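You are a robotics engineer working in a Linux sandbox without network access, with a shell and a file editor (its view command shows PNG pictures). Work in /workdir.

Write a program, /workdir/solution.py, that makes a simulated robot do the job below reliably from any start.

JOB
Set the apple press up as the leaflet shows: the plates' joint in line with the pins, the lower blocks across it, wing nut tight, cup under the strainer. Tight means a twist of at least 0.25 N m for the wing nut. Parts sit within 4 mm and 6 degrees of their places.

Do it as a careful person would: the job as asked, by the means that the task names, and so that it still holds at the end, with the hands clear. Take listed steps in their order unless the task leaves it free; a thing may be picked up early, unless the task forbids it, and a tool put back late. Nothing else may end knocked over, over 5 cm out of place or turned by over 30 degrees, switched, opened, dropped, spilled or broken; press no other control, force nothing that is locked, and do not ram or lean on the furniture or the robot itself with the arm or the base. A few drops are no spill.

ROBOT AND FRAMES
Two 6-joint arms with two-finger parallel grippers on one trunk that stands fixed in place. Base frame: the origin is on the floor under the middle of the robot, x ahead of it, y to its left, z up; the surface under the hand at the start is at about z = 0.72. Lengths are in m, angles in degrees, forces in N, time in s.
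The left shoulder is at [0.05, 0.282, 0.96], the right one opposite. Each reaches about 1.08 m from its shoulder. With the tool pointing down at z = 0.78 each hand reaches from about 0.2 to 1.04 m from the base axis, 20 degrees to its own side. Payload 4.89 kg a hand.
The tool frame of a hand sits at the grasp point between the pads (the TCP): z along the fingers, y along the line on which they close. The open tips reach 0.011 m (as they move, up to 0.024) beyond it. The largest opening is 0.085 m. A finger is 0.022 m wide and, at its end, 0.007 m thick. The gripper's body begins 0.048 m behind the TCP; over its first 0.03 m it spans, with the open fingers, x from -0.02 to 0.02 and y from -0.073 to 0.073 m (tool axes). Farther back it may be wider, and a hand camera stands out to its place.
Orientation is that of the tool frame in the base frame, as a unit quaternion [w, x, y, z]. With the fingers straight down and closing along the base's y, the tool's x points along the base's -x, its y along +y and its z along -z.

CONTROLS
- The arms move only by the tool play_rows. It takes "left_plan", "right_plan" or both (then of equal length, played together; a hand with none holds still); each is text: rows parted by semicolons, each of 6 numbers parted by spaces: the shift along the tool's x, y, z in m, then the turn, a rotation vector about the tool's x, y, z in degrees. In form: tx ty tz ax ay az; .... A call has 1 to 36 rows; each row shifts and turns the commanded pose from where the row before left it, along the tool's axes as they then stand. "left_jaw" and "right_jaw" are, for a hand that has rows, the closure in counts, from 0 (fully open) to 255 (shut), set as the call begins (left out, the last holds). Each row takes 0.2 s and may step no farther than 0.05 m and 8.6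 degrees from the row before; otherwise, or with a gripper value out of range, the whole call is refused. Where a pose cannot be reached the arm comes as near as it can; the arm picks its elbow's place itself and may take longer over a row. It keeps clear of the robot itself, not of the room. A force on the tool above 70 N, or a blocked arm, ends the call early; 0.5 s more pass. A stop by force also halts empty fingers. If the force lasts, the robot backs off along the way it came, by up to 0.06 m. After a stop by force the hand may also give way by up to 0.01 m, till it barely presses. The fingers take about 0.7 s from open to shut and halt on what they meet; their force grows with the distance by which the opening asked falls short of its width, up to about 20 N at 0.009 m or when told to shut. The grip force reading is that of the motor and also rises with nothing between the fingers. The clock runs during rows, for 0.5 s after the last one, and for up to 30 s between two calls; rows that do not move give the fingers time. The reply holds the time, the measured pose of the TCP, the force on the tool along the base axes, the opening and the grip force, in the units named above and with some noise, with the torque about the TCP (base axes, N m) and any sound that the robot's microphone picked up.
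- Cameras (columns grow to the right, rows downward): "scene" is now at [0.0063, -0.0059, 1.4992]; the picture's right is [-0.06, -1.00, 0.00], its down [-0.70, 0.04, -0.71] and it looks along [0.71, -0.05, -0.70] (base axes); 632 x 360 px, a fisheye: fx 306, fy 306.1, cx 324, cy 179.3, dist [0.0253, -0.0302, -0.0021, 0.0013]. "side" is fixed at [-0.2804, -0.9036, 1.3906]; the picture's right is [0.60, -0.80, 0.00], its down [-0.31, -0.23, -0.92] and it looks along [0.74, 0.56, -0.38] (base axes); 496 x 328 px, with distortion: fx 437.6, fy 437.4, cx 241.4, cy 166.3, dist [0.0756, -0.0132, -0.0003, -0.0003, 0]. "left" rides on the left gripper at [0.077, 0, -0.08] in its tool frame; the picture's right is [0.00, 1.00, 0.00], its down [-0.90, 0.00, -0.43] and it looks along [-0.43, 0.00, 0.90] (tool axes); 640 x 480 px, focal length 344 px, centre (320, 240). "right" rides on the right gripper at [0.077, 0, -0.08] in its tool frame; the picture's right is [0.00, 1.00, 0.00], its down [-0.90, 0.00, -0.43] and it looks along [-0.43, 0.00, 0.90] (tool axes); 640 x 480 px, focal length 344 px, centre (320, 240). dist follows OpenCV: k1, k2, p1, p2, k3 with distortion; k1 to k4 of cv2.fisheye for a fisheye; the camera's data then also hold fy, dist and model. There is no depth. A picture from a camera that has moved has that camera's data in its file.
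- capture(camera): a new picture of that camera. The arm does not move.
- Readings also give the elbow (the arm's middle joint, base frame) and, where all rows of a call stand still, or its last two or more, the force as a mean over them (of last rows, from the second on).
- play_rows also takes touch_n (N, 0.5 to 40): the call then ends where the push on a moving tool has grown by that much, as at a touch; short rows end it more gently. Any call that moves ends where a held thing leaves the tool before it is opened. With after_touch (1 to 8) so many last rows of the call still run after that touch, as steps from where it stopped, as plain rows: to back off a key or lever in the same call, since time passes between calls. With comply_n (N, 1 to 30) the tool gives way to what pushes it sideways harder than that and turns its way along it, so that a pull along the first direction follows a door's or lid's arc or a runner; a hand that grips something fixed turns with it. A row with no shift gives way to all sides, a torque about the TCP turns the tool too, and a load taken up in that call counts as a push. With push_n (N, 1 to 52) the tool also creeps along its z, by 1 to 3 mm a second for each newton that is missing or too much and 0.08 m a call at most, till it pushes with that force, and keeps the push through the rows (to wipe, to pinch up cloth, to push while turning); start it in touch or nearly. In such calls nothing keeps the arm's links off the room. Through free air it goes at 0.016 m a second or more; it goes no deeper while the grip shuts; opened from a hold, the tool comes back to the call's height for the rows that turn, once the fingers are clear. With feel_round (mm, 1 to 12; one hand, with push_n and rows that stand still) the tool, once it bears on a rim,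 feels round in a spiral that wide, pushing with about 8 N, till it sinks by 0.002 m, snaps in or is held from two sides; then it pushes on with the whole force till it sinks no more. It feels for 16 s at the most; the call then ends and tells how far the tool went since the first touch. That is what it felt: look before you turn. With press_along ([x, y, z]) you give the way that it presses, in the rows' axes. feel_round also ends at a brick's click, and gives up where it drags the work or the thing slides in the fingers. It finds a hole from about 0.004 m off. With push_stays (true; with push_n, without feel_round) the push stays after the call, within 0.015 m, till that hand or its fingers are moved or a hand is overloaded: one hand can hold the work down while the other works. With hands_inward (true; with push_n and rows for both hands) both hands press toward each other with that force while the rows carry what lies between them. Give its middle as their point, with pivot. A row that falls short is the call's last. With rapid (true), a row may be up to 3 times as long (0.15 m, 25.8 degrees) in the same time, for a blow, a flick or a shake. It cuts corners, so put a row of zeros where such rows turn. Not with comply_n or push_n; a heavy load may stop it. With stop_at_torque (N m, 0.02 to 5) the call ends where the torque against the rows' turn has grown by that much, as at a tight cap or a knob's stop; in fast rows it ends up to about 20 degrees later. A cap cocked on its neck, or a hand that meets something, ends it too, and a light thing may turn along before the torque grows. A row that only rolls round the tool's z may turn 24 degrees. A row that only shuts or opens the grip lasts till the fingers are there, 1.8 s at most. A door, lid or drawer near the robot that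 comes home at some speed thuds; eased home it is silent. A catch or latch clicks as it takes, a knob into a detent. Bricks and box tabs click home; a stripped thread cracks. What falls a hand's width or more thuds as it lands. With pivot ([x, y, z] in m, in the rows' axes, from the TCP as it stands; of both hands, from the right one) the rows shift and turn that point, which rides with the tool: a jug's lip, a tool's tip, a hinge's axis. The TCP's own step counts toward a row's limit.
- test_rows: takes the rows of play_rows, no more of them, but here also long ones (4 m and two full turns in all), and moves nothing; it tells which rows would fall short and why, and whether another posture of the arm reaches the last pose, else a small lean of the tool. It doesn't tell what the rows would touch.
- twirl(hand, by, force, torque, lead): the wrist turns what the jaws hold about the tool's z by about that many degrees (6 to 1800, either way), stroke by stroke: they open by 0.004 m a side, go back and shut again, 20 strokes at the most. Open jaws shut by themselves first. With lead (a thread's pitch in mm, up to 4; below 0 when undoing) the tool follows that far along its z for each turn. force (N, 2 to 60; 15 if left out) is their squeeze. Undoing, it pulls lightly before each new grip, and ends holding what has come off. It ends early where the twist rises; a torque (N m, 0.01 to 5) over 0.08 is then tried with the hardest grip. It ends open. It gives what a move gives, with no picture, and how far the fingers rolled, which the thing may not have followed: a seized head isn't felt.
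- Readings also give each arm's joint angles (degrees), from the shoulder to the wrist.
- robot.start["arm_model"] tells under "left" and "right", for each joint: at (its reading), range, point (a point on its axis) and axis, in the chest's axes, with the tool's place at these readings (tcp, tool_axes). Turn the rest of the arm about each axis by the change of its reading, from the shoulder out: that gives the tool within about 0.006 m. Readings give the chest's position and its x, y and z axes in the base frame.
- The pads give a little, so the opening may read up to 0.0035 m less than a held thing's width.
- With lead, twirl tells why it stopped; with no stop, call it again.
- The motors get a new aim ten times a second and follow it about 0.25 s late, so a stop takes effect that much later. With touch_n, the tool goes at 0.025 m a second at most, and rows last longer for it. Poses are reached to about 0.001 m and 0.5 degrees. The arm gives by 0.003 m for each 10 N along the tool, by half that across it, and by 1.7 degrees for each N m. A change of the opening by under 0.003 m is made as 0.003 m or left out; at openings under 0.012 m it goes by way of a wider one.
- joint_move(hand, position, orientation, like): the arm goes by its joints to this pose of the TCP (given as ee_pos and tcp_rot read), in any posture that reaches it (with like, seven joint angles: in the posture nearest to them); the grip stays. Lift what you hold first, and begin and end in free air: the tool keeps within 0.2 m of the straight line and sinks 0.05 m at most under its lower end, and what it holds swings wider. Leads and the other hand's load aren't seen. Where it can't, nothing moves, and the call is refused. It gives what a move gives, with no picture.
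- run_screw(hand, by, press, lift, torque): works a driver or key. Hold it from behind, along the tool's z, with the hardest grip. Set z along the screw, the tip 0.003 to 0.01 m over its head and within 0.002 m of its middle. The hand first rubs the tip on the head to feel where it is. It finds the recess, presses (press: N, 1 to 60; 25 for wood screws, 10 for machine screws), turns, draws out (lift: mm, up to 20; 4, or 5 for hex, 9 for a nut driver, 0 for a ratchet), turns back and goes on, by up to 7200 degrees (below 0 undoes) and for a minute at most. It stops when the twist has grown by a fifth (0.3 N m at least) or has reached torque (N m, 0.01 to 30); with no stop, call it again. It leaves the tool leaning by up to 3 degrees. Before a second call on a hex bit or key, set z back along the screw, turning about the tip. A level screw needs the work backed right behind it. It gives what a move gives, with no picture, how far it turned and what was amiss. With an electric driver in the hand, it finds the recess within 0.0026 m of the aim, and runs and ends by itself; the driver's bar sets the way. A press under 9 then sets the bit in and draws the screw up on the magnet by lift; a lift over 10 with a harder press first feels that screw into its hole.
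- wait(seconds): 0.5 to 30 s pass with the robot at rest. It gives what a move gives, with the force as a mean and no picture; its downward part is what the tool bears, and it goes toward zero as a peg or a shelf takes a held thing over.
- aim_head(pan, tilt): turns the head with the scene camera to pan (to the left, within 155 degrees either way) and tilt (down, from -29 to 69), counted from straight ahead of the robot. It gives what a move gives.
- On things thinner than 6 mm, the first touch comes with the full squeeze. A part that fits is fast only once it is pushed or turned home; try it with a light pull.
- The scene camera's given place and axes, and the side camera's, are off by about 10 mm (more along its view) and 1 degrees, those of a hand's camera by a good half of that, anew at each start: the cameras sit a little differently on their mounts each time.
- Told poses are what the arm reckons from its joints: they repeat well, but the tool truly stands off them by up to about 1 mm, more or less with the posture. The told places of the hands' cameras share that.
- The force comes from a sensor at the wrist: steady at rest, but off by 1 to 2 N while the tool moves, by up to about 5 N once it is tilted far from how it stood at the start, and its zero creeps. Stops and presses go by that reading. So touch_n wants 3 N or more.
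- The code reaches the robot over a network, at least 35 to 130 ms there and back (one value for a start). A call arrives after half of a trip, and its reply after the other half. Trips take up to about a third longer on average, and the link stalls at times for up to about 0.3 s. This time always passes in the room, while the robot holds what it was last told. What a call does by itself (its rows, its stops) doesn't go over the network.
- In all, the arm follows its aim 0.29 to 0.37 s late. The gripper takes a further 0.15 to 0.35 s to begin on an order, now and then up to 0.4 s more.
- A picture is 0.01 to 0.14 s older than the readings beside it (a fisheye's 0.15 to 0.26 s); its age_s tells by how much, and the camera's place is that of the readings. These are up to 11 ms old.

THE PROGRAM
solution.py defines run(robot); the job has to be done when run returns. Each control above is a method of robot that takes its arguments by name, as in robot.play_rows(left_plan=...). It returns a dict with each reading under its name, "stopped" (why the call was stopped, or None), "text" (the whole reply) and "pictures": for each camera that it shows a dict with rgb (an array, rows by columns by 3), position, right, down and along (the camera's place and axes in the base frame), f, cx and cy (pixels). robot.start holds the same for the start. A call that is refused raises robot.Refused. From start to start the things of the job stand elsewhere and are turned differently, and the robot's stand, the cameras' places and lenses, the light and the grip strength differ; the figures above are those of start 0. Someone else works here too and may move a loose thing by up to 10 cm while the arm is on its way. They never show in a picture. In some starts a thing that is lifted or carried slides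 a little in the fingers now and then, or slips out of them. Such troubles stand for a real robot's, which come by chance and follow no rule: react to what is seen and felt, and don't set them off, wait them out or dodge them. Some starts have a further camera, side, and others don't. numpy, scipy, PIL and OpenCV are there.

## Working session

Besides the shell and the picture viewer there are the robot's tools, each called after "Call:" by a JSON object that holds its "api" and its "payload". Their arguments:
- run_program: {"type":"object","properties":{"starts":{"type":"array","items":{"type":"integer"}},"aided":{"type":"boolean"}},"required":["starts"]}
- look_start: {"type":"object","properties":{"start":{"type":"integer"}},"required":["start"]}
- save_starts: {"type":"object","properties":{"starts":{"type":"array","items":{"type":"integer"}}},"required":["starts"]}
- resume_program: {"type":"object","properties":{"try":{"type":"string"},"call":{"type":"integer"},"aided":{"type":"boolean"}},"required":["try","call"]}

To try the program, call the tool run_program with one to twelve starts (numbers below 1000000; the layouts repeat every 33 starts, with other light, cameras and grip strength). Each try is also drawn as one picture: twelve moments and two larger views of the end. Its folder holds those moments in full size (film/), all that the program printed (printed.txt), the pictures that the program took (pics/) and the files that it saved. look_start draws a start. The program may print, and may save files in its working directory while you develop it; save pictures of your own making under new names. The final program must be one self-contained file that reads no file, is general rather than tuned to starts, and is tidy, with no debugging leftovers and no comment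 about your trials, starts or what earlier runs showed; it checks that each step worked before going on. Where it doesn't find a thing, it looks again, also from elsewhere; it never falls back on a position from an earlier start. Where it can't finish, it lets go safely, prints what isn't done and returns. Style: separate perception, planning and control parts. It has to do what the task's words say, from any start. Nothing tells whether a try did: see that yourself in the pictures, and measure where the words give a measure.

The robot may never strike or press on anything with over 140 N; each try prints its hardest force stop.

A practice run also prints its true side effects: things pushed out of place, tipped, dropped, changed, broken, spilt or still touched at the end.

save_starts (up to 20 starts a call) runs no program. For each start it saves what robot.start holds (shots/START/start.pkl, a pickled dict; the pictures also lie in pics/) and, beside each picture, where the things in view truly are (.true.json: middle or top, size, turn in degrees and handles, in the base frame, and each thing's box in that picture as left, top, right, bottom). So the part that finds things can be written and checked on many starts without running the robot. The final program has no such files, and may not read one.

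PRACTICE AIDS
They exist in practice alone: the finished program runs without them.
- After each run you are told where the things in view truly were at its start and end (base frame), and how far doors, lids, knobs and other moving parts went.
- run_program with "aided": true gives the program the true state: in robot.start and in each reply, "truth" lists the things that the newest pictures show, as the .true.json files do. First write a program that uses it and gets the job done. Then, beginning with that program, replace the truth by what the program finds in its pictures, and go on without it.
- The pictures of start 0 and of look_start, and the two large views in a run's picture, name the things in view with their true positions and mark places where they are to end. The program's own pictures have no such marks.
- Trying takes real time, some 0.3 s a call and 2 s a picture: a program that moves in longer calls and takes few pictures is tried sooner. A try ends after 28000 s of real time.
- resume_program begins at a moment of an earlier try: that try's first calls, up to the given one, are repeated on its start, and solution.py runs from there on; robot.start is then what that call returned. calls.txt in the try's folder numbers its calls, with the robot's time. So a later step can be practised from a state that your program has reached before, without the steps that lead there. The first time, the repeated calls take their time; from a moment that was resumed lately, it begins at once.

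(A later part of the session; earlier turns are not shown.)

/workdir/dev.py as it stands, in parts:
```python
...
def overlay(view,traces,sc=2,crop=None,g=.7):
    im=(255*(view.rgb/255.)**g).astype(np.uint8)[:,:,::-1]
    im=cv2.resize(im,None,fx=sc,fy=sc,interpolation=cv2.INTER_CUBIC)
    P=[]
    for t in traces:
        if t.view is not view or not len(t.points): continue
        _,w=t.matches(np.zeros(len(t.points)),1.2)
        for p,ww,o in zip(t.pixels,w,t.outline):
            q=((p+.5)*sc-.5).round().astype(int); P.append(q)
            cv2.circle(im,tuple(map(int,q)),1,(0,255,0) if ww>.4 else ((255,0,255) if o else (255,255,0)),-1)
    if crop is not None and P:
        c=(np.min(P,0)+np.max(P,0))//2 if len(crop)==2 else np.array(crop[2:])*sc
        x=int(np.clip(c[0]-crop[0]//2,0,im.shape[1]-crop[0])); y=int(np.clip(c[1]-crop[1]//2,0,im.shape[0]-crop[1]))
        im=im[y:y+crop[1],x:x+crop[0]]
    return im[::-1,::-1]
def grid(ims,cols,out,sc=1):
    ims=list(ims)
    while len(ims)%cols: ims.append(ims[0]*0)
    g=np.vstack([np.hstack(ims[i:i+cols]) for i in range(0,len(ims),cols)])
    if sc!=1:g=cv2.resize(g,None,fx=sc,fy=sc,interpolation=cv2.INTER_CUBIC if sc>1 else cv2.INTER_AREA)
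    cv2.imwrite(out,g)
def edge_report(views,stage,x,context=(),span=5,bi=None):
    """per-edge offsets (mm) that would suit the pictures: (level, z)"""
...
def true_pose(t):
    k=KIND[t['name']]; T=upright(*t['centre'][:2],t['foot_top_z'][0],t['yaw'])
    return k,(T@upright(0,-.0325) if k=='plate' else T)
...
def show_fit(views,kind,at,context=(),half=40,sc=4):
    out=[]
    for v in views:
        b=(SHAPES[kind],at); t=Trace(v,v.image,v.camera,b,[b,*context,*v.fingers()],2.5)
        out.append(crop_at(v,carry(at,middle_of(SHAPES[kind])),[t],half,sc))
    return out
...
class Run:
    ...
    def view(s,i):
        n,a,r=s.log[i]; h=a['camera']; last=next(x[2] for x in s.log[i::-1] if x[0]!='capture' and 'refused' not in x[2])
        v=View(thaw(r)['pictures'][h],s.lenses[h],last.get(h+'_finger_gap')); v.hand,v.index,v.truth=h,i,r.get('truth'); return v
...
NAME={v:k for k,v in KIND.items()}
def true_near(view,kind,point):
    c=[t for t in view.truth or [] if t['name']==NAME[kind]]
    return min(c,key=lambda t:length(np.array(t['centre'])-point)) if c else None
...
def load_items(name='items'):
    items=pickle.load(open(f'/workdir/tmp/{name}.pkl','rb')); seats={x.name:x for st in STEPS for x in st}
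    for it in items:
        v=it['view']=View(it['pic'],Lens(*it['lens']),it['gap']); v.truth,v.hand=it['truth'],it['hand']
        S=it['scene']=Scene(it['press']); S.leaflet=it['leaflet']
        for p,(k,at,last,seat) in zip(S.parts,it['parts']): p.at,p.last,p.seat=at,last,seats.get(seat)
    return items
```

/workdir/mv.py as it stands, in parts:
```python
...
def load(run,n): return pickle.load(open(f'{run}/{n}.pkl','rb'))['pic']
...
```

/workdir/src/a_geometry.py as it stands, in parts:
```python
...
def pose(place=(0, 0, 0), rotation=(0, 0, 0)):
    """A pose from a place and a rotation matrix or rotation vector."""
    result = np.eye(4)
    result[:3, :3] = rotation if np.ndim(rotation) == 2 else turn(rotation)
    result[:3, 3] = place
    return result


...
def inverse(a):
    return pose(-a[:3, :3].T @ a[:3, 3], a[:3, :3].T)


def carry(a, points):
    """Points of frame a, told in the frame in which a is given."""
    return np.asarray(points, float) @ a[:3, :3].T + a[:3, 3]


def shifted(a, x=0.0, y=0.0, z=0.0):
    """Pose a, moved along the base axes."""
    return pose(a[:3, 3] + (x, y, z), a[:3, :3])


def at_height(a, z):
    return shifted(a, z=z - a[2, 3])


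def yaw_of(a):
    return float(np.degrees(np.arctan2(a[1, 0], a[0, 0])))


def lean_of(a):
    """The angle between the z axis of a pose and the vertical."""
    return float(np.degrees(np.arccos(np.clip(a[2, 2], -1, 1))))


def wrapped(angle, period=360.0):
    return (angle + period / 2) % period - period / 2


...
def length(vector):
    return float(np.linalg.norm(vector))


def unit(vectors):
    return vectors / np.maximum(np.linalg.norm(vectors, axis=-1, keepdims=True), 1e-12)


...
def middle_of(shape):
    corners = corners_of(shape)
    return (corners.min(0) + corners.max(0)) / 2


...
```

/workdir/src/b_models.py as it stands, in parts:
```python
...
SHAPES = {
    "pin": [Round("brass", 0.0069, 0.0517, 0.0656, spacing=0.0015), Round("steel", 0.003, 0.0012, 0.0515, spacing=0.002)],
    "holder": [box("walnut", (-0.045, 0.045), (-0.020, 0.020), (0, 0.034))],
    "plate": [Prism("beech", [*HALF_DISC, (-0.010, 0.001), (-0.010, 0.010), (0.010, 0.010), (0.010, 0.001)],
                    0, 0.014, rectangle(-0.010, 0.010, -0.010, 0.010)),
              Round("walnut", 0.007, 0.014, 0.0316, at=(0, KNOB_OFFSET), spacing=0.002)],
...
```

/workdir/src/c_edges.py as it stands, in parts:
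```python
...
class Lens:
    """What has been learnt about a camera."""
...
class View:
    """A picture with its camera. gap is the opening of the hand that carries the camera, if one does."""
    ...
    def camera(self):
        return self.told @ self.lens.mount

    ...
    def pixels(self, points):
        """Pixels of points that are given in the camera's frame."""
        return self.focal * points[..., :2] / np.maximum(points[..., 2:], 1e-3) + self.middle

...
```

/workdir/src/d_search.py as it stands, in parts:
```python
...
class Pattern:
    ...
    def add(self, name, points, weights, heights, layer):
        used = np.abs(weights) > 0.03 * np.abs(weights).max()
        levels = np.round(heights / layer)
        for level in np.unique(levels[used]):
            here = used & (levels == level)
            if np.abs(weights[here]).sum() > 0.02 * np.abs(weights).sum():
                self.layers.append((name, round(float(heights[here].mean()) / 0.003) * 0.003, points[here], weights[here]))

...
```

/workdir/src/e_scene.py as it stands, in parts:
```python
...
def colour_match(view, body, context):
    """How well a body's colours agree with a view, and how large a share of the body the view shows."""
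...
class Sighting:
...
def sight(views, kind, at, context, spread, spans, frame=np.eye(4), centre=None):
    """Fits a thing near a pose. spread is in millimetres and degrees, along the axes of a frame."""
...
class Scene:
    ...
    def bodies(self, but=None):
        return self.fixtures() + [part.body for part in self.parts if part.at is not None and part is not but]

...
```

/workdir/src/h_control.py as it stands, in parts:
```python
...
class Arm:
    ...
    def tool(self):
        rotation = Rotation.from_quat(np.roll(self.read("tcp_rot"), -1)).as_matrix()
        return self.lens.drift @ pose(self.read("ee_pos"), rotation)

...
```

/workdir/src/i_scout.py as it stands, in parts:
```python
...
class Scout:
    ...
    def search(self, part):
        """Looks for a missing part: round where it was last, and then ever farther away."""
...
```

```bash
cd /workdir; ls runs/022_start0 runs/022_start0/film | head -40; cat runs/022_start0/debug.txt | cut -c1-220 | head -90
```

```text
runs/022_start0:
calls.txt
debug.txt
events.pkl
film
film.png
log.pkl
pics
printed.txt
solution.py

runs/022_start0/film:
00_0s.png
01_24s.png
02_59s.png
03_90s.png
04_139s.png
05_199s.png
06_252s.png
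07_348s.png
08_438s.png
09_550s.png
10_776s.png
11_820s.png
[27] right 8 6 0.62477153560973 [ 5.14  0.76 -1.38  0.33 -0.31  0.08  0.67 -1.6   0.45  0.04]
[49] left 7 5 0.7307825877094443 [-1.07  2.79 12.28 -0.05  0.08  0.06  1.06 -0.64 -1.84  0.03]
[49] plan left the pin opposite the spout 1.35 lean 10
[52]    moved pin [-0.3 -0.9  0.1]
[61] held pin [(0.59, [0.1, 0.5, 0.0], [0.4, -0.0, 0.0]), (0.78, [0.0, 0.6, 2.7], [0.5, -0.5, 0.0])]
[68]    seat False [ 0.3 -0.7 -0.6]
[72]    sits 0.77 0.9 [-0.1 -0.5  0.2] [-0.2 -0.  -0. ]
[72] plan left the pin by the spout 1.89 lean 10
[75]    moved pin [0.2 0.6 0. ]
[87] held pin [(0.57, [0.2, -0.1, 0.0], [-0.1, -0.0, 0.0]), (0.72, [-3.1, -0.1, 2.0], [-0.2, 3.3, 0.0])]
[94]    seat True [0.3 0.3 0.2]
[98]    sits 0.72 0.77 [-0.6 -0.2  0.1] [-0.1 -0.  -0. ]
[98] plan left the front half plate 0.28 lean 10
[103]    moved plate [-0.6 -0.4 -0.4]
[108] off [ 0.00012664  0.00042376 -0.0001702 ] 0.0
[110] Trying again: the plate was not in the fingers.
[118] plan left the front half plate 0.34 lean 10
[121]    moved plate [-0.8 -0.6 -0.1]
[130] held plate [(0.49, [0.0, -0.8, 0.1], [-0.0, -0.1, 0.0]), (0.7, [-0.4, 0.0, 1.3], [1.0, 0.4, -0.4])]
[137]    seat True [0.1 0.3 1.7]
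[141]    sits 0.83 0.99 [-0.1  0.9 -0.3] [ 0.1 -0.1 -0.3]
[141] plan left the rear half plate 2.32 lean 30
[144]    moved plate [-0.7 -0.7 -0. ]
[153] held plate [(0.27, [1.1, -0.1, 0.1], [-0.1, 0.0, 1.6]), (0.71, [0.7, -0.1, 1.7], [0.4, 0.1, -0.5])]
[160]    seat True [ 0.3 -0.1  1.9]
[164]    sits 0.88 0.95 [ 0.  -1.3 -0.7] [ 0.2  0.1 -0.2]
[164] plan right the right lower block 1.79 lean 20
[171]    moved block [-0.6 -0.1 -0. ]
[180] held block [(0.52, [0.1, 0.0, 0.0], [-0.0, -0.0, -0.1]), (0.57, [0.6, 0.0, 0.3], [-0.0, 0.3, -0.1])]
[187]    seat True [-0.3  0.  -0.4]
[191]    sits 0.32 0.97 [ 0.2 -0.2 -0.1] [-0.   0.1 -0.2]
[191] plan right the left lower block 1.72 lean 20
[194]    moved block [-0.1 -0.1 -0.1]
[203] held block [(0.38, [0.3, 0.1, 0.0], [0.0, -0.0, 0.0]), (0.39, [0.8, 0.1, -0.0], [-0.0, 0.1, -0.0])]
[210]    seat True [ 0.6  0.1 -0.8]
[214]    sits 0.37 0.96 [-0.   0.6 -0. ] [-0.   0.2  0.1]
[214] plan right the front upper block 1.07 lean 10
[217]    moved block [-0.5 -0.3 -0.1]
[227] held block [(0.43, [-0.0, 0.1, 0.0], [-0.0, -0.0, 0.1]), (0.46, [-0.2, 0.1, 0.3], [-0.1, 1.0, 0.2])]
[234]    seat True [-0.6  0.8 -0.8]
[238]    sits 0.62 0.98 [ 0.9  0.9 -0.1] [-0.   0.   0.4]
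[238] plan right the rear upper block 1.33 lean 10
[241]    moved block [-0.1 -0.3  0.4]
[250] held block [(0.51, [0.1, 0.0, 0.0], [-0.0, 0.0, -0.1]), (0.52, [-0.7, 0.1, 0.3], [0.0, 1.2, -0.1])]
[257]    seat True [ 0.4 -0.1 -0.4]
[261]    sits 0.68 0.99 [-0.2  0.5  0.2] [-0.  -0.  -0.4]
[261] plan left the pressure disc 0.46 lean 10
[269]    moved disc [-0.7 -0.   0. ]
[278] held disc [(0.44, [0.7, -0.0, 0.1], [-0.1, 0.0, -0.0]), (0.72, [0.4, 0.0, 1.3], [0.0, 0.2, -0.0])]
[285]    seat True [ 0.5 -0.7  1.8]
[289]    sits 0.79 0.97 [-0.1 -1.  -0.1] [ 0.1 -0.1  0. ]
[289] plan right the washer 1.21 lean 10
[296]    moved washer [-0.1 -0.6 -0. ]
[305] held washer [(0.68, [0.6, 0.0, 0.1], [-0.0, -0.0, -0.0]), (0.8, [1.8, -0.0, -0.7], [0.0, -2.6, 0.0])]
[312]    seat True [ 0.1 -0.3 -0.6]
[316]    sits 0.56 0.89 [-1.   0.2  0.4] [-0.  -0.1 -0. ]
[316] plan right the wing nut 1.12 lean 10
[319]    moved nut [-0.2 -0.6 -0.2]
[328] held nut [(0.43, [0.0, 0.3, -0.0], [-0.3, 0.0, 0.2]), (0.45, [0.7, 0.1, -0.6], [-0.9, 0.1, -0.3])]
[335]    seat True [ 0.1 -1.3 -1.3]
[337]    rise 0.0
[342]    sits 0.66 0.95 [-1.5 -1.  -0.3] [0.1 0.  1.9]
[357] twist 0.55 turned 2190
[359] plan right the strainer 1.89 lean 0
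[364]    moved strainer [-0.6 -0.7  0.3]
[373] held strainer [(0.53, [0.5, 0.1, 0.0], [0.1, -0.0, -0.0]), (0.53, [0.5, 0.1, 0.1], [0.1, -0.0, 0.0])]
[380]    seat True [0.5 0.4 0.5]
[384]    sits 0.66 0.87 [1.1 0.3 0.6] [ 0.  -0.1 -0. ]
[384] plan right the cup 1.37 lean 30
[387]    moved cup [ 0.2  0.7 -0.1]
[396] held cup [(0.32, [0.6, -0.1, 0.2], [-0.0, 0.0, -0.0]), (0.45, [1.5, 0.1, 0.5], [0.2, -0.7, 0.0])]
[403]    seat True [ 0.4 -0.   1.2]
[407]    sits 0.45 0.81 [3.6 0.3 0.8] [ 0.  0. -0.]
[411] wall 790 cpu 73
```

View /workdir/runs/022_start0/film.png

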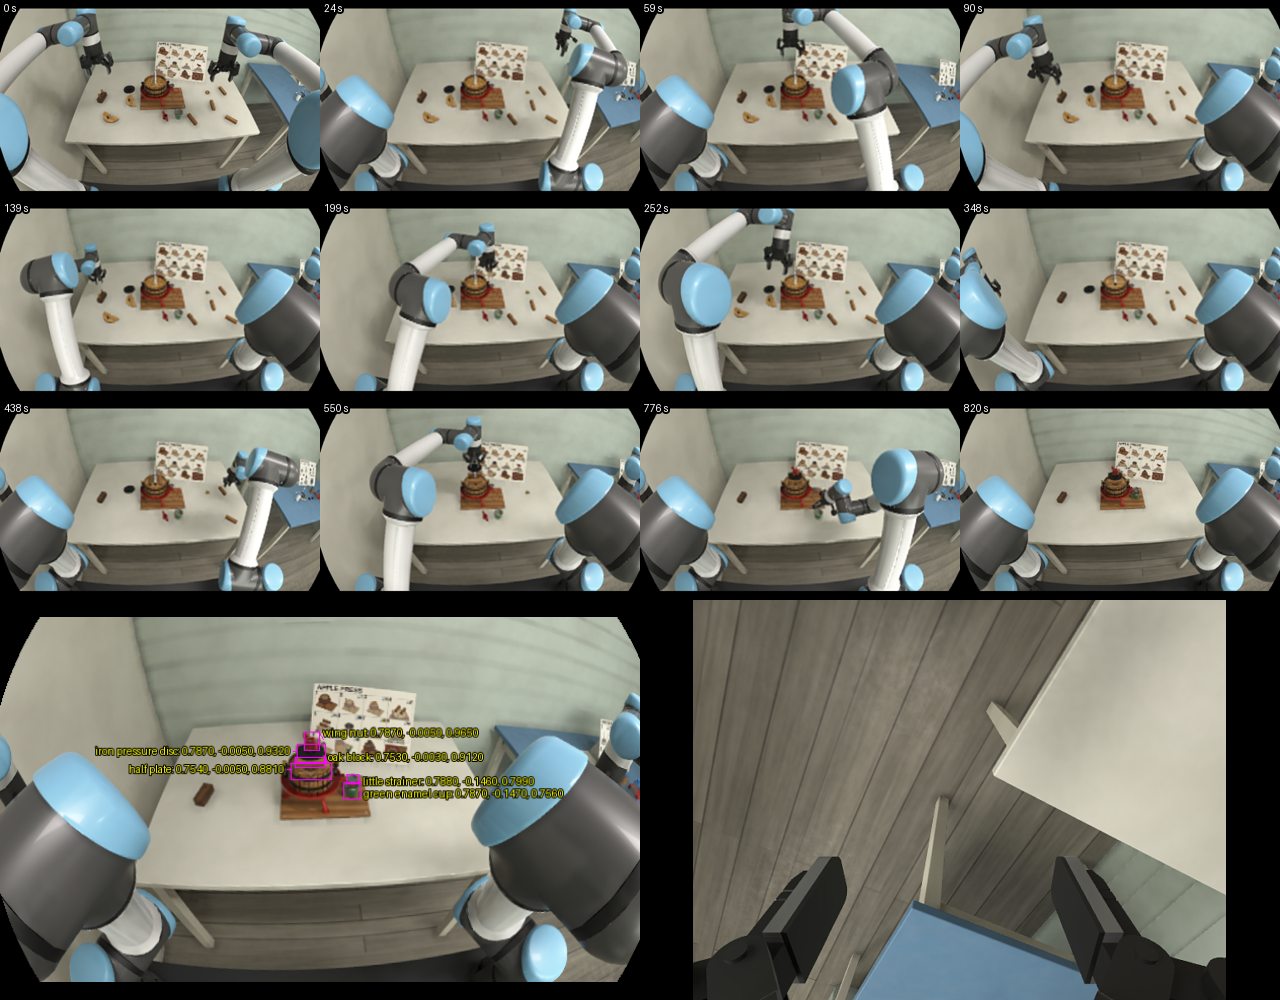

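```bash
cd /workdir; cat runs/022_start0/printed.txt | cut -c1-400 | head -60; python - <<'E'
from dev import *
R=Run('022_start0')
print(R.log[137][2]['text'][:3000])
E
```

```text
[110] Trying again: the plate was not in the fingers.
time_s: 291.8
left_ee_pos: [0.7472, -0.0041, 0.9058]
left_tcp_rot: [0.097, -0.004, 0.995, 0.003]
left_force: [-0.2, 0.1, 0.9]
left_wrist_torque: [-0.08, -0.09, 0.05]
left_finger_gap: 0.0148
left_grip_force: 20.0
left_joint angles: [23.6, 43.6, 0.0, 67.6, 121.4, 94.8, 23.6]
left_elbow: [0.326, 0.296, 1.2678]
right_ee_pos: [0.3287, -0.643, 1.1092]
right_tcp_rot: [0.0, 0.514, 0.858, 0.001]
right_force: [-1.1, 0.1, -1.1]
right_wrist_torque: [-0.01, -0.16, -0.01]
right_finger_gap: 0.0851
right_grip_force: 0.0
right_joint angles: [-62.3, -23.5, 0.0, 113.3, 89.7, 89.9, -0.5]
right_elbow: [-0.0119, -0.2668, 1.3501]
left joints allow a turn about the tool's z of: [190.0, -150.0]
chest position: [-0.0001, -0.0002, 0.9601]
chest axes: [[1.0, 0.0, 0.0], [0.0, 1.0, 0.0], [0.0, 0.0, 1.0]]
head pan, tilt: [-3.6, 44.5]
stopped in row 9 (left hand): the force on the tool changed by as much as was asked; the commanded pose now lies on the row's line, as far along as the tool got
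```

```bash
cd /workdir; cat tmp/e1.py; cat tmp/slips.py; grep -h "seat True\|seat False" runs/022_*/debug.txt | wc -l; python - <<'E'
import glob,re,collections
st=collections.defaultdict(list)
for f in sorted(glob.glob('/workdir/runs/022_*/debug.txt')):
    kind=None;n=0
    for l in open(f):
        m=re.search(r'\] held (\w+)',l)
        if m: kind=m[1]; n+=1
        if ' plan ' in l:
            if kind and n: st[kind].append(n)
            n=0
for k,v in st.items(): print(k,collections.Counter(v))
E
```

```text
"""true error of held parts at the entry picture, relative to the true press"""
import sys; sys.path.insert(0,'/workdir')
from dev import *
def true_press(R):
    p=R.press.copy()
    if abs(yaw_of(p)+90)<2:
        return upright(round((p[0,3]-.0375)/.05)*.05+.0375,round((p[1,3]+.005)/.05)*.05-.005,.72,-90)
    return None
if __name__=='__main__':
  for run in sys.argv[1:]:
    R=Run(run); T=true_press(R)
    nut=[t for n,a,r in R.log[::-1] for t in r.get('truth') or [] if t['name']=='wing nut'][0]
    print(run,'press',R.press[:3,3].round(4),round(yaw_of(R.press),2),'nut',nut['centre'])
    for e in R.of('sight_held'):
        v=R.view(e['index']); est=v.tool@e['result']; k=e['kind']
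        t=true_near(v,k,carry(est,middle_of(SHAPES[k])))
        if t is None: continue
        c=carry(est,middle_of(SHAPES[k])); d=(np.array(t['centre'])-c)*1e3
        if length(d)<30: print('  ',e['index'],v.hand[0],k,d.round(1),round(wrapped(t['yaw']-yaw_of(est),180),1) if k in('plate','block') else '',end=';')
    print()
import sys; sys.path.insert(0,'/workdir')
from dev import *
import os
for d in sorted(sum((glob.glob(f'/workdir/runs/{p}*') for p in sys.argv[1:]),[])):
    if not os.path.exists(d+'/events.pkl'): continue
    R=Run(os.path.basename(d)); L=R.log
    for i,(n,a,r) in enumerate(L):
        if 'left the tool' in (r.get('stopped') or ''):
            e=[e for e in R.of('take') if e['call']<i][-1]; h=e['hand']; g=L[e['end']][2] if 'end' in e else None
            if g is None or 'time_s' not in r or 'time_s' not in g: continue
            print(R.name,i,e['kind'],'calls after grip',i-e['end'],'dt',round(r['time_s']-g['time_s'],1),'moved',(np.array(r[h+'_ee_pos'])-g[h+'_ee_pos']).round(3),'rows',len(a[h+'_plan'].split(';')),(r['stopped'] or '')[:90],'| gap',r[h+'_finger_gap'], 'gripF',g[h+'_grip_force'])
145
pin Counter({1: 22})
plate Counter({1: 23, 3: 1})
block Counter({1: 39, 4: 1})
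disc Counter({1: 10})
washer Counter({1: 9})
nut Counter({1: 9})
strainer Counter({1: 8})
```

```bash
cd /workdir; python tmp/slips.py 021 022 2>&1 | cut -c1-250 | tail -20; python - <<'E'
from dev import *
R=Run('022_start0')
v=R.view(130); print(json.dumps(v.truth)[:1500])
E
```

```text
021_start1 164 block calls after grip 2 dt 3.0 moved [0.017 0.052 0.061] rows 28 stopped in row 6 (right hand): the held thing left the tool; the commanded pose is now the | gap 0.0 gripF 22.5
022_start2 306 washer calls after grip 2 dt 3.5 moved [0.039 0.07  0.059] rows 31 stopped in row 8 (right hand): the held thing left the tool; the commanded pose is now the | gap 0.0 gripF 27.4
022_start2 420 strainer calls after grip 1 dt 1.4 moved [-0.     0.     0.041] rows 3 stopped in row 3 (right hand): the held thing left the tool; the commanded pose is now the | gap 0.0316 gripF 26.4
022_start27 67 pin calls after grip 2 dt 6.3 moved [ 0.115 -0.284  0.177] rows 23 stopped in row 22 (left hand): the held thing left the tool; the commanded pose is now the | gap 0.0 gripF 26.7
022_start9 151 block calls after grip 1 dt 1.4 moved [-0.    0.    0.04] rows 3 stopped in row 3 (left hand): the held thing left the tool; the commanded pose is now the  | gap 0.0 gripF 21.6
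022_start9 276 disc calls after grip 2 dt 2.9 moved [ 0.006 -0.027  0.062] rows 36 stopped in row 4 (left hand): the held thing left the tool; the commanded pose is now the  | gap 0.0 gripF 21.2
022_start9 320 washer calls after grip 1 dt 1.6 moved [-0.    0.    0.04] rows 3 stopped in row 3 (right hand): the held thing left the tool; the commanded pose is now the | gap 0.0207 gripF 21.3
[{"name": "basket pin", "centre": [0.788, -0.091, 0.858], "size": [0.015, 0.015, 0.066], "yaw": -118.0, "tilt": 0, "foot_top_z": [0.825, 0.891]}, {"name": "basket pin", "centre": [0.787, 0.081, 0.858], "size": [0.015, 0.015, 0.066], "yaw": 135.0, "tilt": 0, "foot_top_z": [0.825, 0.891]}, {"name": "half plate", "centre": [0.766, 0.18, 0.736], "size": [0.128, 0.063, 0.032], "yaw": 20.0, "tilt": 0, "foot_top_z": [0.72, 0.752]}, {"name": "half plate", "centre": [0.719, -0.005, 0.923], "size": [0.128, 0.063, 0.032], "yaw": 89.0, "tilt": 0, "foot_top_z": [0.906, 0.939]}, {"name": "oak block", "centre": [0.844, -0.537, 0.731], "size": [0.09, 0.022, 0.022], "yaw": -167.0, "tilt": 0, "foot_top_z": [0.72, 0.742]}, {"name": "oak block", "centre": [0.555, -0.504, 0.731], "size": [0.09, 0.022, 0.022], "yaw": 47.0, "tilt": 0, "foot_top_z": [0.72, 0.742]}, {"name": "oak block", "centre": [0.694, -0.405, 0.731], "size": [0.09, 0.022, 0.022], "yaw": -3.0, "tilt": 0, "foot_top_z": [0.72, 0.742]}, {"name": "oak block", "centre": [0.579, -0.232, 0.731], "size": [0.09, 0.022, 0.022], "yaw": 24.0, "tilt": 0, "foot_top_z": [0.72, 0.742]}, {"name": "iron pressure disc", "centre": [0.9, 0.201, 0.729], "size": [0.09, 0.09, 0.018], "yaw": 95.0, "tilt": 0, "foot_top_z": [0.72, 0.738]}, {"name": "brass washer", "centre": [0.835, -0.405, 0.724], "size": [0.034, 0.034, 0.009], "yaw": 68.0, "tilt": 0, "foot_top_z": [0.72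, 0.729]}, {"name": "little strainer", "centre": [0.912, -0.131, 0.73], "size": [0.043, 
```

```bash
cd /workdir; cat > tmp/f1.py <<'E'
"""in-hand estimators against truth"""
import sys; sys.path.insert(0,'/workdir')
from dev import *
import collections
items=load_items()
def frame_of(view,at):
    across=view.tool[:3,1]; ahead=unit(np.cross(across,at[:3,2])); return pose(rotation=np.c_[ahead,across,np.cross(ahead,across)])
V={'nom':None,
   'firm':((0.3,0.25,0.1,0.3,0.1),[4,2.5]),
   'mid':((0.7,0.25,1.0,0.3,0.6),[7,4,2.5]),
   'mid2':((1.2,0.25,1.5,0.4,1.5),[9,5,2.5]),
   'slid':((4,0.3,4,0.5,6),[16,9,5,2.5])}
res=collections.defaultdict(list)
for it in items:
    if 'held' not in it: continue
    v,k=it['view'],it['kind']; at=v.tool@it['held']; fr=frame_of(v,at); ctx=it['scene'].bodies()
    t=true_near(v,k,carry(at,middle_of(SHAPES[k])))
    if t is None or length(np.array(t['centre'])-carry(at,middle_of(SHAPES[k])))>.03: continue
    for name,p in V.items():
        s=Sighting(at,0,0) if p is None else sight([v],k,at,ctx,(*p[0],3 if k=='plate' else .4),p[1],fr,it['contact'])
        d=fr[:3,:3].T@(carry(s.at,middle_of(SHAPES[k]))-np.array(t['centre']))*1e3
        res[k,name].append((*d,wrapped(yaw_of(s.at)-t['yaw'],180) if k in('plate','block') else 0,s.support,lean_of(s.at)-t['tilt'],it['run'],it['index']))
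pickle.dump(dict(res),open('/workdir/tmp/f1.pkl','wb'))
for (k,name),r in sorted(res.items(),key=lambda x:x[0][0]):
    a=np.array([x[:6] for x in r]); print(f'{k:9}{name:5}',len(a),'med',np.median(a,0).round(2),'sd',a.std(0).round(2))
E
time python tmp/f1.py
```

```text
block    nom   43 med [-0.06  0.12  0.43 -0.02  0.    0.12] sd [ 1.02  0.6   0.88  0.3   0.   13.49]
block    firm  43 med [-0.2   0.22  0.49 -0.01  0.47  0.11] sd [ 0.98  0.59  0.87  0.31  0.07 13.49]
block    mid   43 med [-0.21  0.24  0.8   0.02  0.49  0.21] sd [ 0.93  0.58  0.66  0.29  0.06 13.51]
block    mid2  43 med [-0.33  0.25  0.79  0.02  0.49  0.32] sd [ 0.87  0.58  0.72  0.29  0.07 13.55]
block    slid  43 med [-0.5   0.23  0.86 -0.02  0.51  0.56] sd [ 0.92  0.59  0.84  0.29  0.07 13.6 ]
cup      nom   12 med [ 1.08 -0.2   0.05  0.    0.    0.12] sd [1.01 0.47 0.56 0.   0.   0.42]
cup      firm  12 med [ 1.24 -0.28  0.07  0.    0.18  0.14] sd [1.18 0.5  0.6  0.   0.02 0.43]
cup      mid   12 med [ 2.46 -0.26  1.19  0.    0.47  1.29] sd [0.7  0.45 0.32 0.   0.03 0.71]
cup      mid2  12 med [ 3.12 -0.26  0.78  0.    0.49  1.88] sd [0.7  0.46 0.28 0.   0.02 0.7 ]
cup      slid  12 med [ 3.48 -0.25  0.65  0.    0.5   2.74] sd [0.65 0.45 0.35 0.   0.02 0.85]
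disc     nom   10 med [ 0.28  0.5  -1.11  0.    0.    0.23] sd [1.05 0.58 0.73 0.   0.   0.11]
disc     firm  10 med [ 0.47  0.45 -1.04  0.    0.45  0.33] sd [0.72 0.65 0.74 0.   0.05 0.1 ]
disc     mid   10 med [0.13 0.48 0.28 0.   0.72 0.2 ] sd [0.62 0.58 0.63 0.   0.07 0.18]
disc     mid2  10 med [0.11 0.48 0.3  0.   0.72 0.19] sd [0.61 0.58 0.63 0.   0.07 0.18]
disc     slid  10 med [0.1  0.48 0.32 0.   0.72 0.17] sd [0.61 0.58 0.63 0.   0.07 0.18]
nut      nom   9 med [-0.    0.42 -0.52  0.    0.    0.17] sd [0.73 0.71 0.71 0.   0.   0.33]
nut      firm  9 med [ 0.38  0.44 -0.52  0.    0.46  0.2 ] sd [0.81 0.77 0.68 0.   0.07 0.38]
nut      mid   9 med [-0.11  0.44 -0.09  0.    0.48  0.17] sd [0.65 0.72 0.23 0.   0.04 0.41]
nut      mid2  9 med [-0.2   0.43 -0.03  0.    0.48  0.24] sd [0.64 0.73 0.23 0.   0.05 0.54]
nut      slid  9 med [-0.18  0.44  0.    0.    0.47  0.3 ] sd [0.63 0.75 0.24 0.   0.05 0.61]
pin      nom   23 med [-0.54  0.75 -0.43  0.    0.   -0.68] sd [0.89 0.86 0.94 0.   0.   0.54]
pin      firm  23 med [-0.73  0.55 -0.42  0.    0.62 -0.24] sd [0.89 0.66 0.93 0.   0.09 0.41]
pin      mid   23 med [-0.68  0.56  0.41  0.    0.68 -0.12] sd [0.87 0.67 0.8  0.   0.09 0.43]
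pin      mid2  23 med [-0.58  0.54  0.39  0.    0.69  0.54] sd [0.93 0.68 0.66 0.   0.08 0.43]
pin      slid  23 med [-0.62  0.52  0.4   0.    0.69  0.71] sd [1.28 0.66 0.82 0.   0.09 1.07]
plate    nom   29 med [ 0.31  0.26 -1.27  0.09  0.    0.19] sd [0.89 0.63 1.13 0.82 0.   1.84]
plate    firm  29 med [ 0.24  0.21 -1.18  0.32  0.56  0.15] sd [0.83 0.62 1.07 0.98 0.18 1.84]
plate    mid   29 med [ 0.21  0.28 -0.18  0.21  0.67  0.36] sd [0.73 0.67 0.69 1.04 0.1  1.78]
plate    mid2  29 med [ 0.14  0.28 -0.12  0.17  0.68  0.44] sd [0.78 0.65 0.72 0.57 0.09 1.19]
plate    slid  29 med [ 0.15  0.27 -0.27  0.15  0.67  0.48] sd [0.75 0.65 0.71 0.35 0.06 0.37]
strainer nom   9 med [-0.13 -0.09  0.47  0.    0.   -0.43] sd [0.66 0.85 0.69 0.   0.   0.49]
strainer firm  9 med [-0.35 -0.06  0.49  0.    0.58 -0.38] sd [0.35 0.86 0.68 0.   0.06 0.46]
strainer mid   9 med [-0.44 -0.05  0.48  0.    0.61 -0.39] sd [0.34 0.85 0.43 0.   0.05 0.43]
strainer mid2  9 med [-0.5  -0.04  0.7   0.    0.61 -0.36] sd [0.37 0.85 0.41 0.   0.05 0.39]
strainer slid  9 med [-0.64 -0.03  0.77  0.    0.61 -0.32] sd [0.43 0.85 0.42 0.   0.05 0.42]
washer   nom   13 med [0.38 0.43 0.35 0.   0.   0.07] sd [0.78 0.54 0.75 0.   0.   0.47]
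washer   firm  13 med [0.02 0.47 0.3  0.   0.69 0.09] sd [0.52 0.54 0.72 0.   0.09 0.46]
washer   mid   13 med [0.21 0.48 0.17 0.   0.72 0.3 ] sd [0.62 0.55 0.49 0.   0.08 0.57]
washer   mid2  13 med [ 0.64  0.48 -0.29  0.    0.78  1.35] sd [0.62 0.55 0.45 0.   0.09 0.87]
washer   slid  13 med [ 0.98  0.48 -0.56  0.    0.79  2.25] sd [0.65 0.56 0.47 0.   0.1  1.05]
real	0m30.947s
user	0m28.481s
sys	0m2.172s
```

```bash
cd /workdir; cat tmp/e3.py; cat > tmp/f2.py <<'E'
import sys; sys.path.insert(0,'/workdir')
from dev import *
items=load_items(); k=sys.argv[1]; ims=[]
for it in items:
    if it['kind']!=k or ('held' in it)!=(sys.argv[2]=='held'): continue
    v=it['view']; at=v.tool@it['held'] if 'held' in it else it['goal']
    t=true_near(v,k,carry(at,middle_of(SHAPES[k])))
    if t is None: continue
    at=shifted(at,*(np.array(t['centre'])-carry(at,middle_of(SHAPES[k]))))
    ims+=show_fit([v],k,at,it['scene'].bodies(),int(sys.argv[3]),int(sys.argv[4]))
    if len(ims)==6: break
print(t); grid(ims,3,'/workdir/tmp/o.png')
E
python tmp/f2.py cup held 110 2
```

```text
import sys; sys.path.insert(0,'/workdir')
from dev import *
I=load_items()
SHAPES['cup'][1]=Round("enamel", 0.0265, 0, 0.0462, 0.0253, spacing=0.002)
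SHAPES['cup'][0]=Round("green", 0.0282, 0.0462, 0.048, 0.0253, spacing=0.002)
for k in sys.argv[1:]:
    c=[it for it in I if it['kind']==k and 'held' in it]
    P={}
    for it in c:
        v=it['view']; at=v.tool@it['result']
        across=v.tool[:3,1]; ahead=unit(np.cross(across,at[:3,2])); fr=pose(rotation=np.c_[ahead,across,np.cross(ahead,across)])
        P[id(v)]=sight([v],k,at,[],(.5,.25,.2,.3,.2,3 if k=='plate' else .4),[6,4,2.5],fr,it['contact']).at
    print(k,len(c),'gap',np.round(np.median([it['gap'] for it in c]),4),[t['size'] for it in c for t in it['truth'] if t['name']==NAME[k]][0])
    edge_report([it['view'] for it in c],lambda x,v:(v.camera,[(SHAPES[k],P[id(v)])]),None,span=6)
{'name': 'green enamel cup', 'centre': [0.726, 0.336, 0.783], 'size': [0.056, 0.055, 0.048], 'yaw': 155.0, 'tilt': 1, 'foot_top_z': [0.759, 0.808]}
```

View /workdir/tmp/o.png

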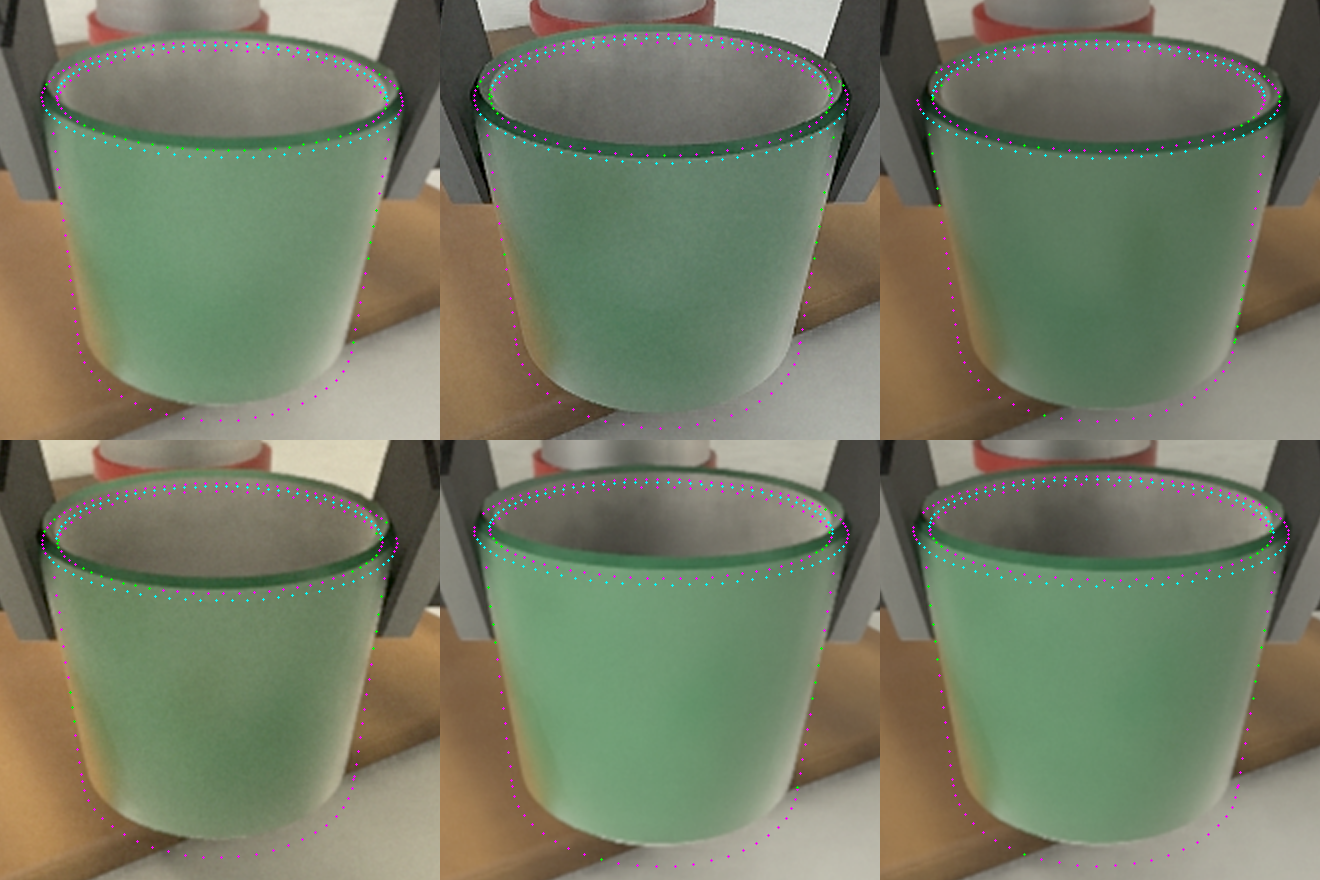

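```bash
cd /workdir; cat > tmp/f3.py <<'E'
import sys; sys.path.insert(0,'/workdir')
from dev import *
import os
k=sys.argv[1]
# all close views of a kind, with truth
V=[];P={}
for d in sorted(glob.glob('/workdir/runs/022_*')):
    R=Run(os.path.basename(d))
    for i,(n,a,r) in enumerate(R.log):
        if n=='capture' and a['camera']!='scene':
            c=[t for t in r.get('truth') or [] if t['name']==NAME[k]]
            for t in c:
                cam=np.array(r['pictures'][a['camera']]['position'])
                if length(cam-t['centre'])<float(sys.argv[2]) and t['tilt']<2:
                    v=R.view(i); at=true_pose(t)[1]
                    at=at_height(at,t['centre'][2]-t['size'][2]/2) if abs(t['foot_top_z'][0]-.72)>.0005 and abs(t['foot_top_z'][0]-.73)>.0005 else at
                    v.pic=dict(rgb=v.rgb,position=v.given[:3,3],right=v.given[:3,0],down=v.given[:3,1],along=v.given[:3,2],f=v.focal,cx=v.middle[0]+.5,cy=v.middle[1]+.5)
                    V.append((v.pic,(v.lens.mount,v.lens.drift,v.lens.white),v.gap,at,R.name,i,R.press))
pickle.dump(V,open(f'/workdir/tmp/close_{k}.pkl','wb')); print(len(V))
E
python tmp/f3.py cup 0.3; python tmp/f3.py washer 0.26;  python tmp/f3.py strainer 0.3; cat > tmp/f4.py <<'E'
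import sys; sys.path.insert(0,'/workdir')
from dev import *
k=sys.argv[1]
exec(sys.argv[2])
D=pickle.load(open(f'/workdir/tmp/close_{k}.pkl','rb')); V=[View(d[0],Lens(*d[1]),d[2]) for d in D]; P={id(v):d[3] for v,d in zip(V,D)}
print(np.round([np.degrees(np.arcsin(unit(v.camera[:3,3]-P[id(v)][:3,3])[2])) for v in V]))
edge_report(V,lambda x,v:(v.camera,[(SHAPES[k],P[id(v)])]),None,span=9)
E
python tmp/f4.py cup "SHAPES['cup']=[Round('green',.0277,.0462,.048,.0255,spacing=.002),Round('enamel',.0266,.03,.0462,.0255),Round('enamel',.026,.015,.03,.025),Round('enamel',.0255,0,.015,.0245)]"; python tmp/f4.py washer ""
```

```text
96
113
97
[32. 70. 68. 38. 33. 57. 40. 56. 59. 54. 37. 30. 76. 39. 59. 41. 53. 79. 74. 56. 39. 31. 33. 53. 66. 72. 61. 61. 61. 48. 51. 75. 68. 58. 58. 61. 58. 59. 57. 33. 61. 48. 48. 48. 55. 37. 30. 66. 51.
 29. 40. 50. 54. 52. 53. 36. 36. 36. 36. 42. 45. 37. 48. 77. 81. 67. 74. 49. 55. 37. 30. 37. 39. 43. 49. 40. 41. 49. 55. 38. 30. 63. 63. 35. 41. 54. 55. 55. 37. 30. 47. 47. 44. 57. 38. 31.]
0 r=25.5 z=46.2 n 1626 d [-0.92  2.44] sd [0.04 0.03] sup 0.38
0 r=25.5 z=48.0 n 3166 d [0.37 0.49] sd [0.02 0.02] sup 0.22
0 r=27.7 z=46.2 n 1690 d [0.2 1.8] sd [0.04 0.04] sup 0.21
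0 r=27.7 z=48.0 n 3377 d [-0.71  1.14] sd [0.02 0.02] sup 0.24
1 flank n 264 d [0.54 0.  ] sd [0.04 1.41] sup 0.31
1 r=25.5 z=30.0 n 667 d [ 1.78 -0.3 ] sd [0.17 0.14] sup 0.05
1 r=25.5 z=46.2 n 1072 d [-0.95  2.45] sd [0.05 0.04] sup 0.38
1 r=26.6 z=30.0 n 1182 d [-0.23 -2.53] sd [0.06 0.19] sup 0.09
2 flank n 306 d [0.03 0.  ] sd [0.04 1.41] sup 0.3
2 r=25.0 z=15.0 n 411 d [ 0.93 -2.96] sd [0.26 0.34] sup 0.03
2 r=25.0 z=30.0 n 655 d [ 1.59 -0.23] sd [0.17 0.14] sup 0.04
2 r=26.0 z=15.0 n 1202 d [-0.46 -3.7 ] sd [0.05 0.21] sup 0.1
2 r=26.0 z=30.0 n 615 d [-0.75  0.4 ] sd [0.71 0.29] sup 0.03
3 flank n 325 d [-0.25  0.  ] sd [0.04 1.41] sup 0.32
3 r=24.5 z=0.0 n 250 d [-2.82  4.11] sd [0.16 0.28] sup 0.19
3 r=24.5 z=15.0 n 401 d [ 0.09 -2.15] sd [0.27 0.36] sup 0.02
3 r=25.5 z=0.0 n 1229 d [-0.57  2.76] sd [0.04 0.08] sup 0.29
3 r=25.5 z=15.0 n 531 d [-0.81 -1.92] sd [0.37 0.3 ] sup 0.02
[ 42.  60.  45.  56.  58.  59. -14.   4.   6.  63.  47.  58.  65.  69.   2.   6.  44.  61.  61.  46.  45.  45.  46.  67.  60.  60.  61.  35.  62.  54.  54.  66.  35.  72.  53.  39.  65.  58.  66.
  67.  51.  67.  65.  33.  23.  63.  47.  37.  49.  61.  61.  46.  56.  64.  68.  56.  75.  66.  77. -11.  65.  68.  -2.  73.  63.  74.  -9.  71.  76.  12.  18.  54.  61.  45.  79.  77.  49.  79.
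  27.  61.  45.  55.  44.  44.   3.   6.  62.  48.  57.  -8.  66.  70.   3.   6.  87.  45.  53.  62.  47.  56.  58.  60.   3.   6.  63.  63.  63.  47.  58.  65.  68.   1.   4.]
0 flank n 884 d [-0.17 -0.  ] sd [0.03 1.41] sup 0.35
0 r=17.0 z=0.0 n 2637 d [-0.34 -0.12] sd [0.03 0.07] sup 0.26
0 r=17.0 z=8.9 n 5646 d [0.02 0.43] sd [0.02 0.03] sup 0.27
0 r=8.8 z=0.0 n 1261 d [0.59 0.46] sd [0.07 0.1 ] sup 0.22
0 r=8.8 z=8.9 n 3023 d [ 0.05 -0.21] sd [0.02 0.04] sup 0.21
```

```bash
cd /workdir; python - <<'E'
import pickle,numpy as np
np.set_printoptions(suppress=True,linewidth=200)
r=pickle.load(open('tmp/f1.pkl','rb'))
for (k,n),v in r.items():
    if n!='nom': continue
    for j,x in enumerate(v):
        if np.abs(x[:3]).max()>2.3 or abs(x[3])>1.5 or abs(x[5])>1.6:
            print(k,x[6][4:],x[7],*[f"{m}:{np.round(r[k,m][j][:6],1)}" for m in('nom','mid','slid')])
E
```

```text
pin start18 68 nom:[-2.5  0.3 -0.2  0.   0.   0.2] mid:[-1.4  0.4  1.2  0.   0.6  0.3] slid:[-3.   0.4  1.2  0.   0.6  3.9]
pin start27 85 nom:[-2.7  2.1 -0.2  0.   0.  -0.9] mid:[-1.9  1.4 -0.1  0.   0.7 -0.1] slid:[-0.6  1.3 -0.8  0.   0.7  0.4]
plate start18 189 nom:[ 0.  -0.4  1.3  1.   0.  -1.9] mid:[ 0.6 -0.7  0.4 -0.1  0.6 -0.8] slid:[ 0.9 -0.7  0.4 -0.7  0.7 -0.1]
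plate start18 199 nom:[ 0.3  0.   0.6 -2.8  0.  -5.7] mid:[-0.1 -0.1  0.2 -1.7  0.4 -5.3] slid:[ 1.2 -0.1 -0.3 -0.5  0.7  0.2]
plate start24 167 nom:[ 1.3 -0.1 -2.5  0.2  0.   0. ] mid:[ 1.7 -0.2 -2.   0.2  0.7  0.3] slid:[ 1.7 -0.1 -2.   0.3  0.7  0.4]
plate start28 159 nom:[ 0.5  1.1 -1.8  0.1  0.  -4.9] mid:[ 0.5  1.3 -0.6  4.9  0.6 -4. ] slid:[ 0.1  1.1 -0.7  0.7  0.7 -0.3]
plate start28 169 nom:[ 1.   0.7 -0.8 -1.1  0.  -6.7] mid:[ 0.1  1.   0.2  2.2  0.3 -6.8] slid:[ 0.5  0.6 -1.   0.3  0.7  0.4]
block start20 245 nom:[-2.5 -0.1 -1.4  0.1  0.  -0.9] mid:[-2.5  0.1  0.   0.1  0.4 -0.9] slid:[-2.8 -0.1  1.6  0.2  0.5  1. ]
block start22 242 nom:[-0.3  1.1  1.3  0.   0.  -2.8] mid:[-0.5  1.1  3.  -0.   0.5 -2.7] slid:[-2.1  1.1  3.8  0.   0.5 -2.8]
block start22 252 nom:[-2.2  1.3  2.8  0.5  0.  -1.8] mid:[-2.3  1.3  2.9  0.5  0.5 -1.7] slid:[-2.3  1.3  3.   0.5  0.5 -1.6]
block start22 262 nom:[-2.7  0.7  1.8  0.5  0.  -0.8] mid:[-2.7  0.7  1.4  0.5  0.5 -0.8] slid:[-2.3  0.7  0.4  0.5  0.6 -0. ]
block start9 201 nom:[ -0.    0.5   0.8  -0.2   0.  -89.6] mid:[ -0.1   0.5   0.9  -0.4   0.5 -89.6] slid:[ -0.1   0.5   0.9  -0.4   0.5 -89.6]
block start9 224 nom:[-0.  -0.4  2.8 -0.1  0.  -2.7] mid:[ 0.2 -0.3  1.3  0.1  0.6 -2.5] slid:[-0.6 -0.4  0.6 -0.   0.6  1. ]
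disc start24 318 nom:[ 0.5  0.4 -2.8  0.   0.   0.2] mid:[ 0.4  0.3 -1.2  0.   0.7  0.2] slid:[ 0.4  0.3 -1.2  0.   0.7  0.1]
cup start22 419 nom:[ 2.3 -0.2  0.8  0.   0.  -0.7] mid:[ 3.7 -0.2  1.3  0.   0.5 -0.3] slid:[ 4.5 -0.2  0.8  0.   0.5  1. ]
```

```bash
cd /workdir; cat > tmp/f5.py <<'E'
import sys; sys.path.insert(0,'/workdir')
from dev import *
k=sys.argv[1]; exec(sys.argv[2])
D=pickle.load(open(f'/workdir/tmp/close_{k}.pkl','rb')); ims=[]; seen=set()
for d in D:
    v=View(d[0],Lens(*d[1]),d[2]); at=d[3]; r=length(v.camera[:3,3]-at[:3,3])
    if abs(at[2,3]-.72)<.002 and r<.23 and d[4] not in seen and colour_match(v,(SHAPES[k],at),[])[1]>.9:
        seen.add(d[4]); p=v.pixels(carry(inverse(v.camera),at[:3,3]+(0,0,.012))); ims.append(overlay(v,[],3,(320,320,int(p[0]),int(p[1]))))
grid(ims[:12],4,'/workdir/tmp/o.png')
E
python tmp/f5.py strainer ""; python tmp/f4.py strainer "SHAPES['strainer']=[Round('steel',.0215,.012,.021,.017,spacing=.002),Round('steel',.014,0,.012,spacing=.002),Round('steel',.018,.011,.012,spacing=0)]" | tail -12
```

```text
[33. 67. 57. 66. 16. 16. 15. 40. 43. 69. 59. 67. 23. 16. 17. 32. 50. 60. 72. 34. 80. 27. 57. 58. 58. 36. 38. 44. 42. 55. 68. 68. 67. 68. 67. 37. 39. 58. 42. 50. 16. 16. 39. 36. 34. 23. 74. 65. 75.
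 24. 14. 14. 14. 14. 46. 38. 45. 52. 68. 58. 67. 18. 16. 15. 59. 43. 36. 68. 35. 69. 58. 67. 16. 16. 42. 47. 76. 69. 39. 60. 69. 69. 69. 58. 67. 16. 16. 41. 47. 47. 49. 69. 58. 67. 20. 15. 15.]
0 flank n 532 d [-0.12  0.  ] sd [0.04 1.41] sup 0.27
0 r=17.0 z=12.0 n 1230 d [ 2.23 -0.49] sd [0.09 0.14] sup 0.11
0 r=17.0 z=21.0 n 3482 d [-0.51 -0.03] sd [0.02 0.03] sup 0.23
0 r=21.5 z=12.0 n 2112 d [0.25 0.97] sd [0.03 0.03] sup 0.33
0 r=21.5 z=21.0 n 4425 d [-0.14  0.76] sd [0.02 0.02] sup 0.32
1 flank n 162 d [-0.05  0.  ] sd [0.17 1.41] sup 0.07
1 r=14.0 z=0.0 n 756 d [-0.77  0.92] sd [0.11 0.11] sup 0.2
1 r=14.0 z=12.0 n 1496 d [1.77 2.14] sd [0.05 0.09] sup 0.13
```

View /workdir/tmp/o.png

```text
read_image /workdir/tmp/o.png failed: ret.returncode=1, ret.stderr=b'convert: the picture is 7680x4320 pixels; each side may be at most 4096\n'
```

```bash
cd /workdir; sed -i 's/if crop is not None and P:/if crop is not None and (P or len(crop)==4):/' dev.py; python tmp/f5.py strainer ""; python -c "
import cv2; print(cv2.imread('/workdir/tmp/o.png').shape)"
```

```text
(960, 1280, 3)
```

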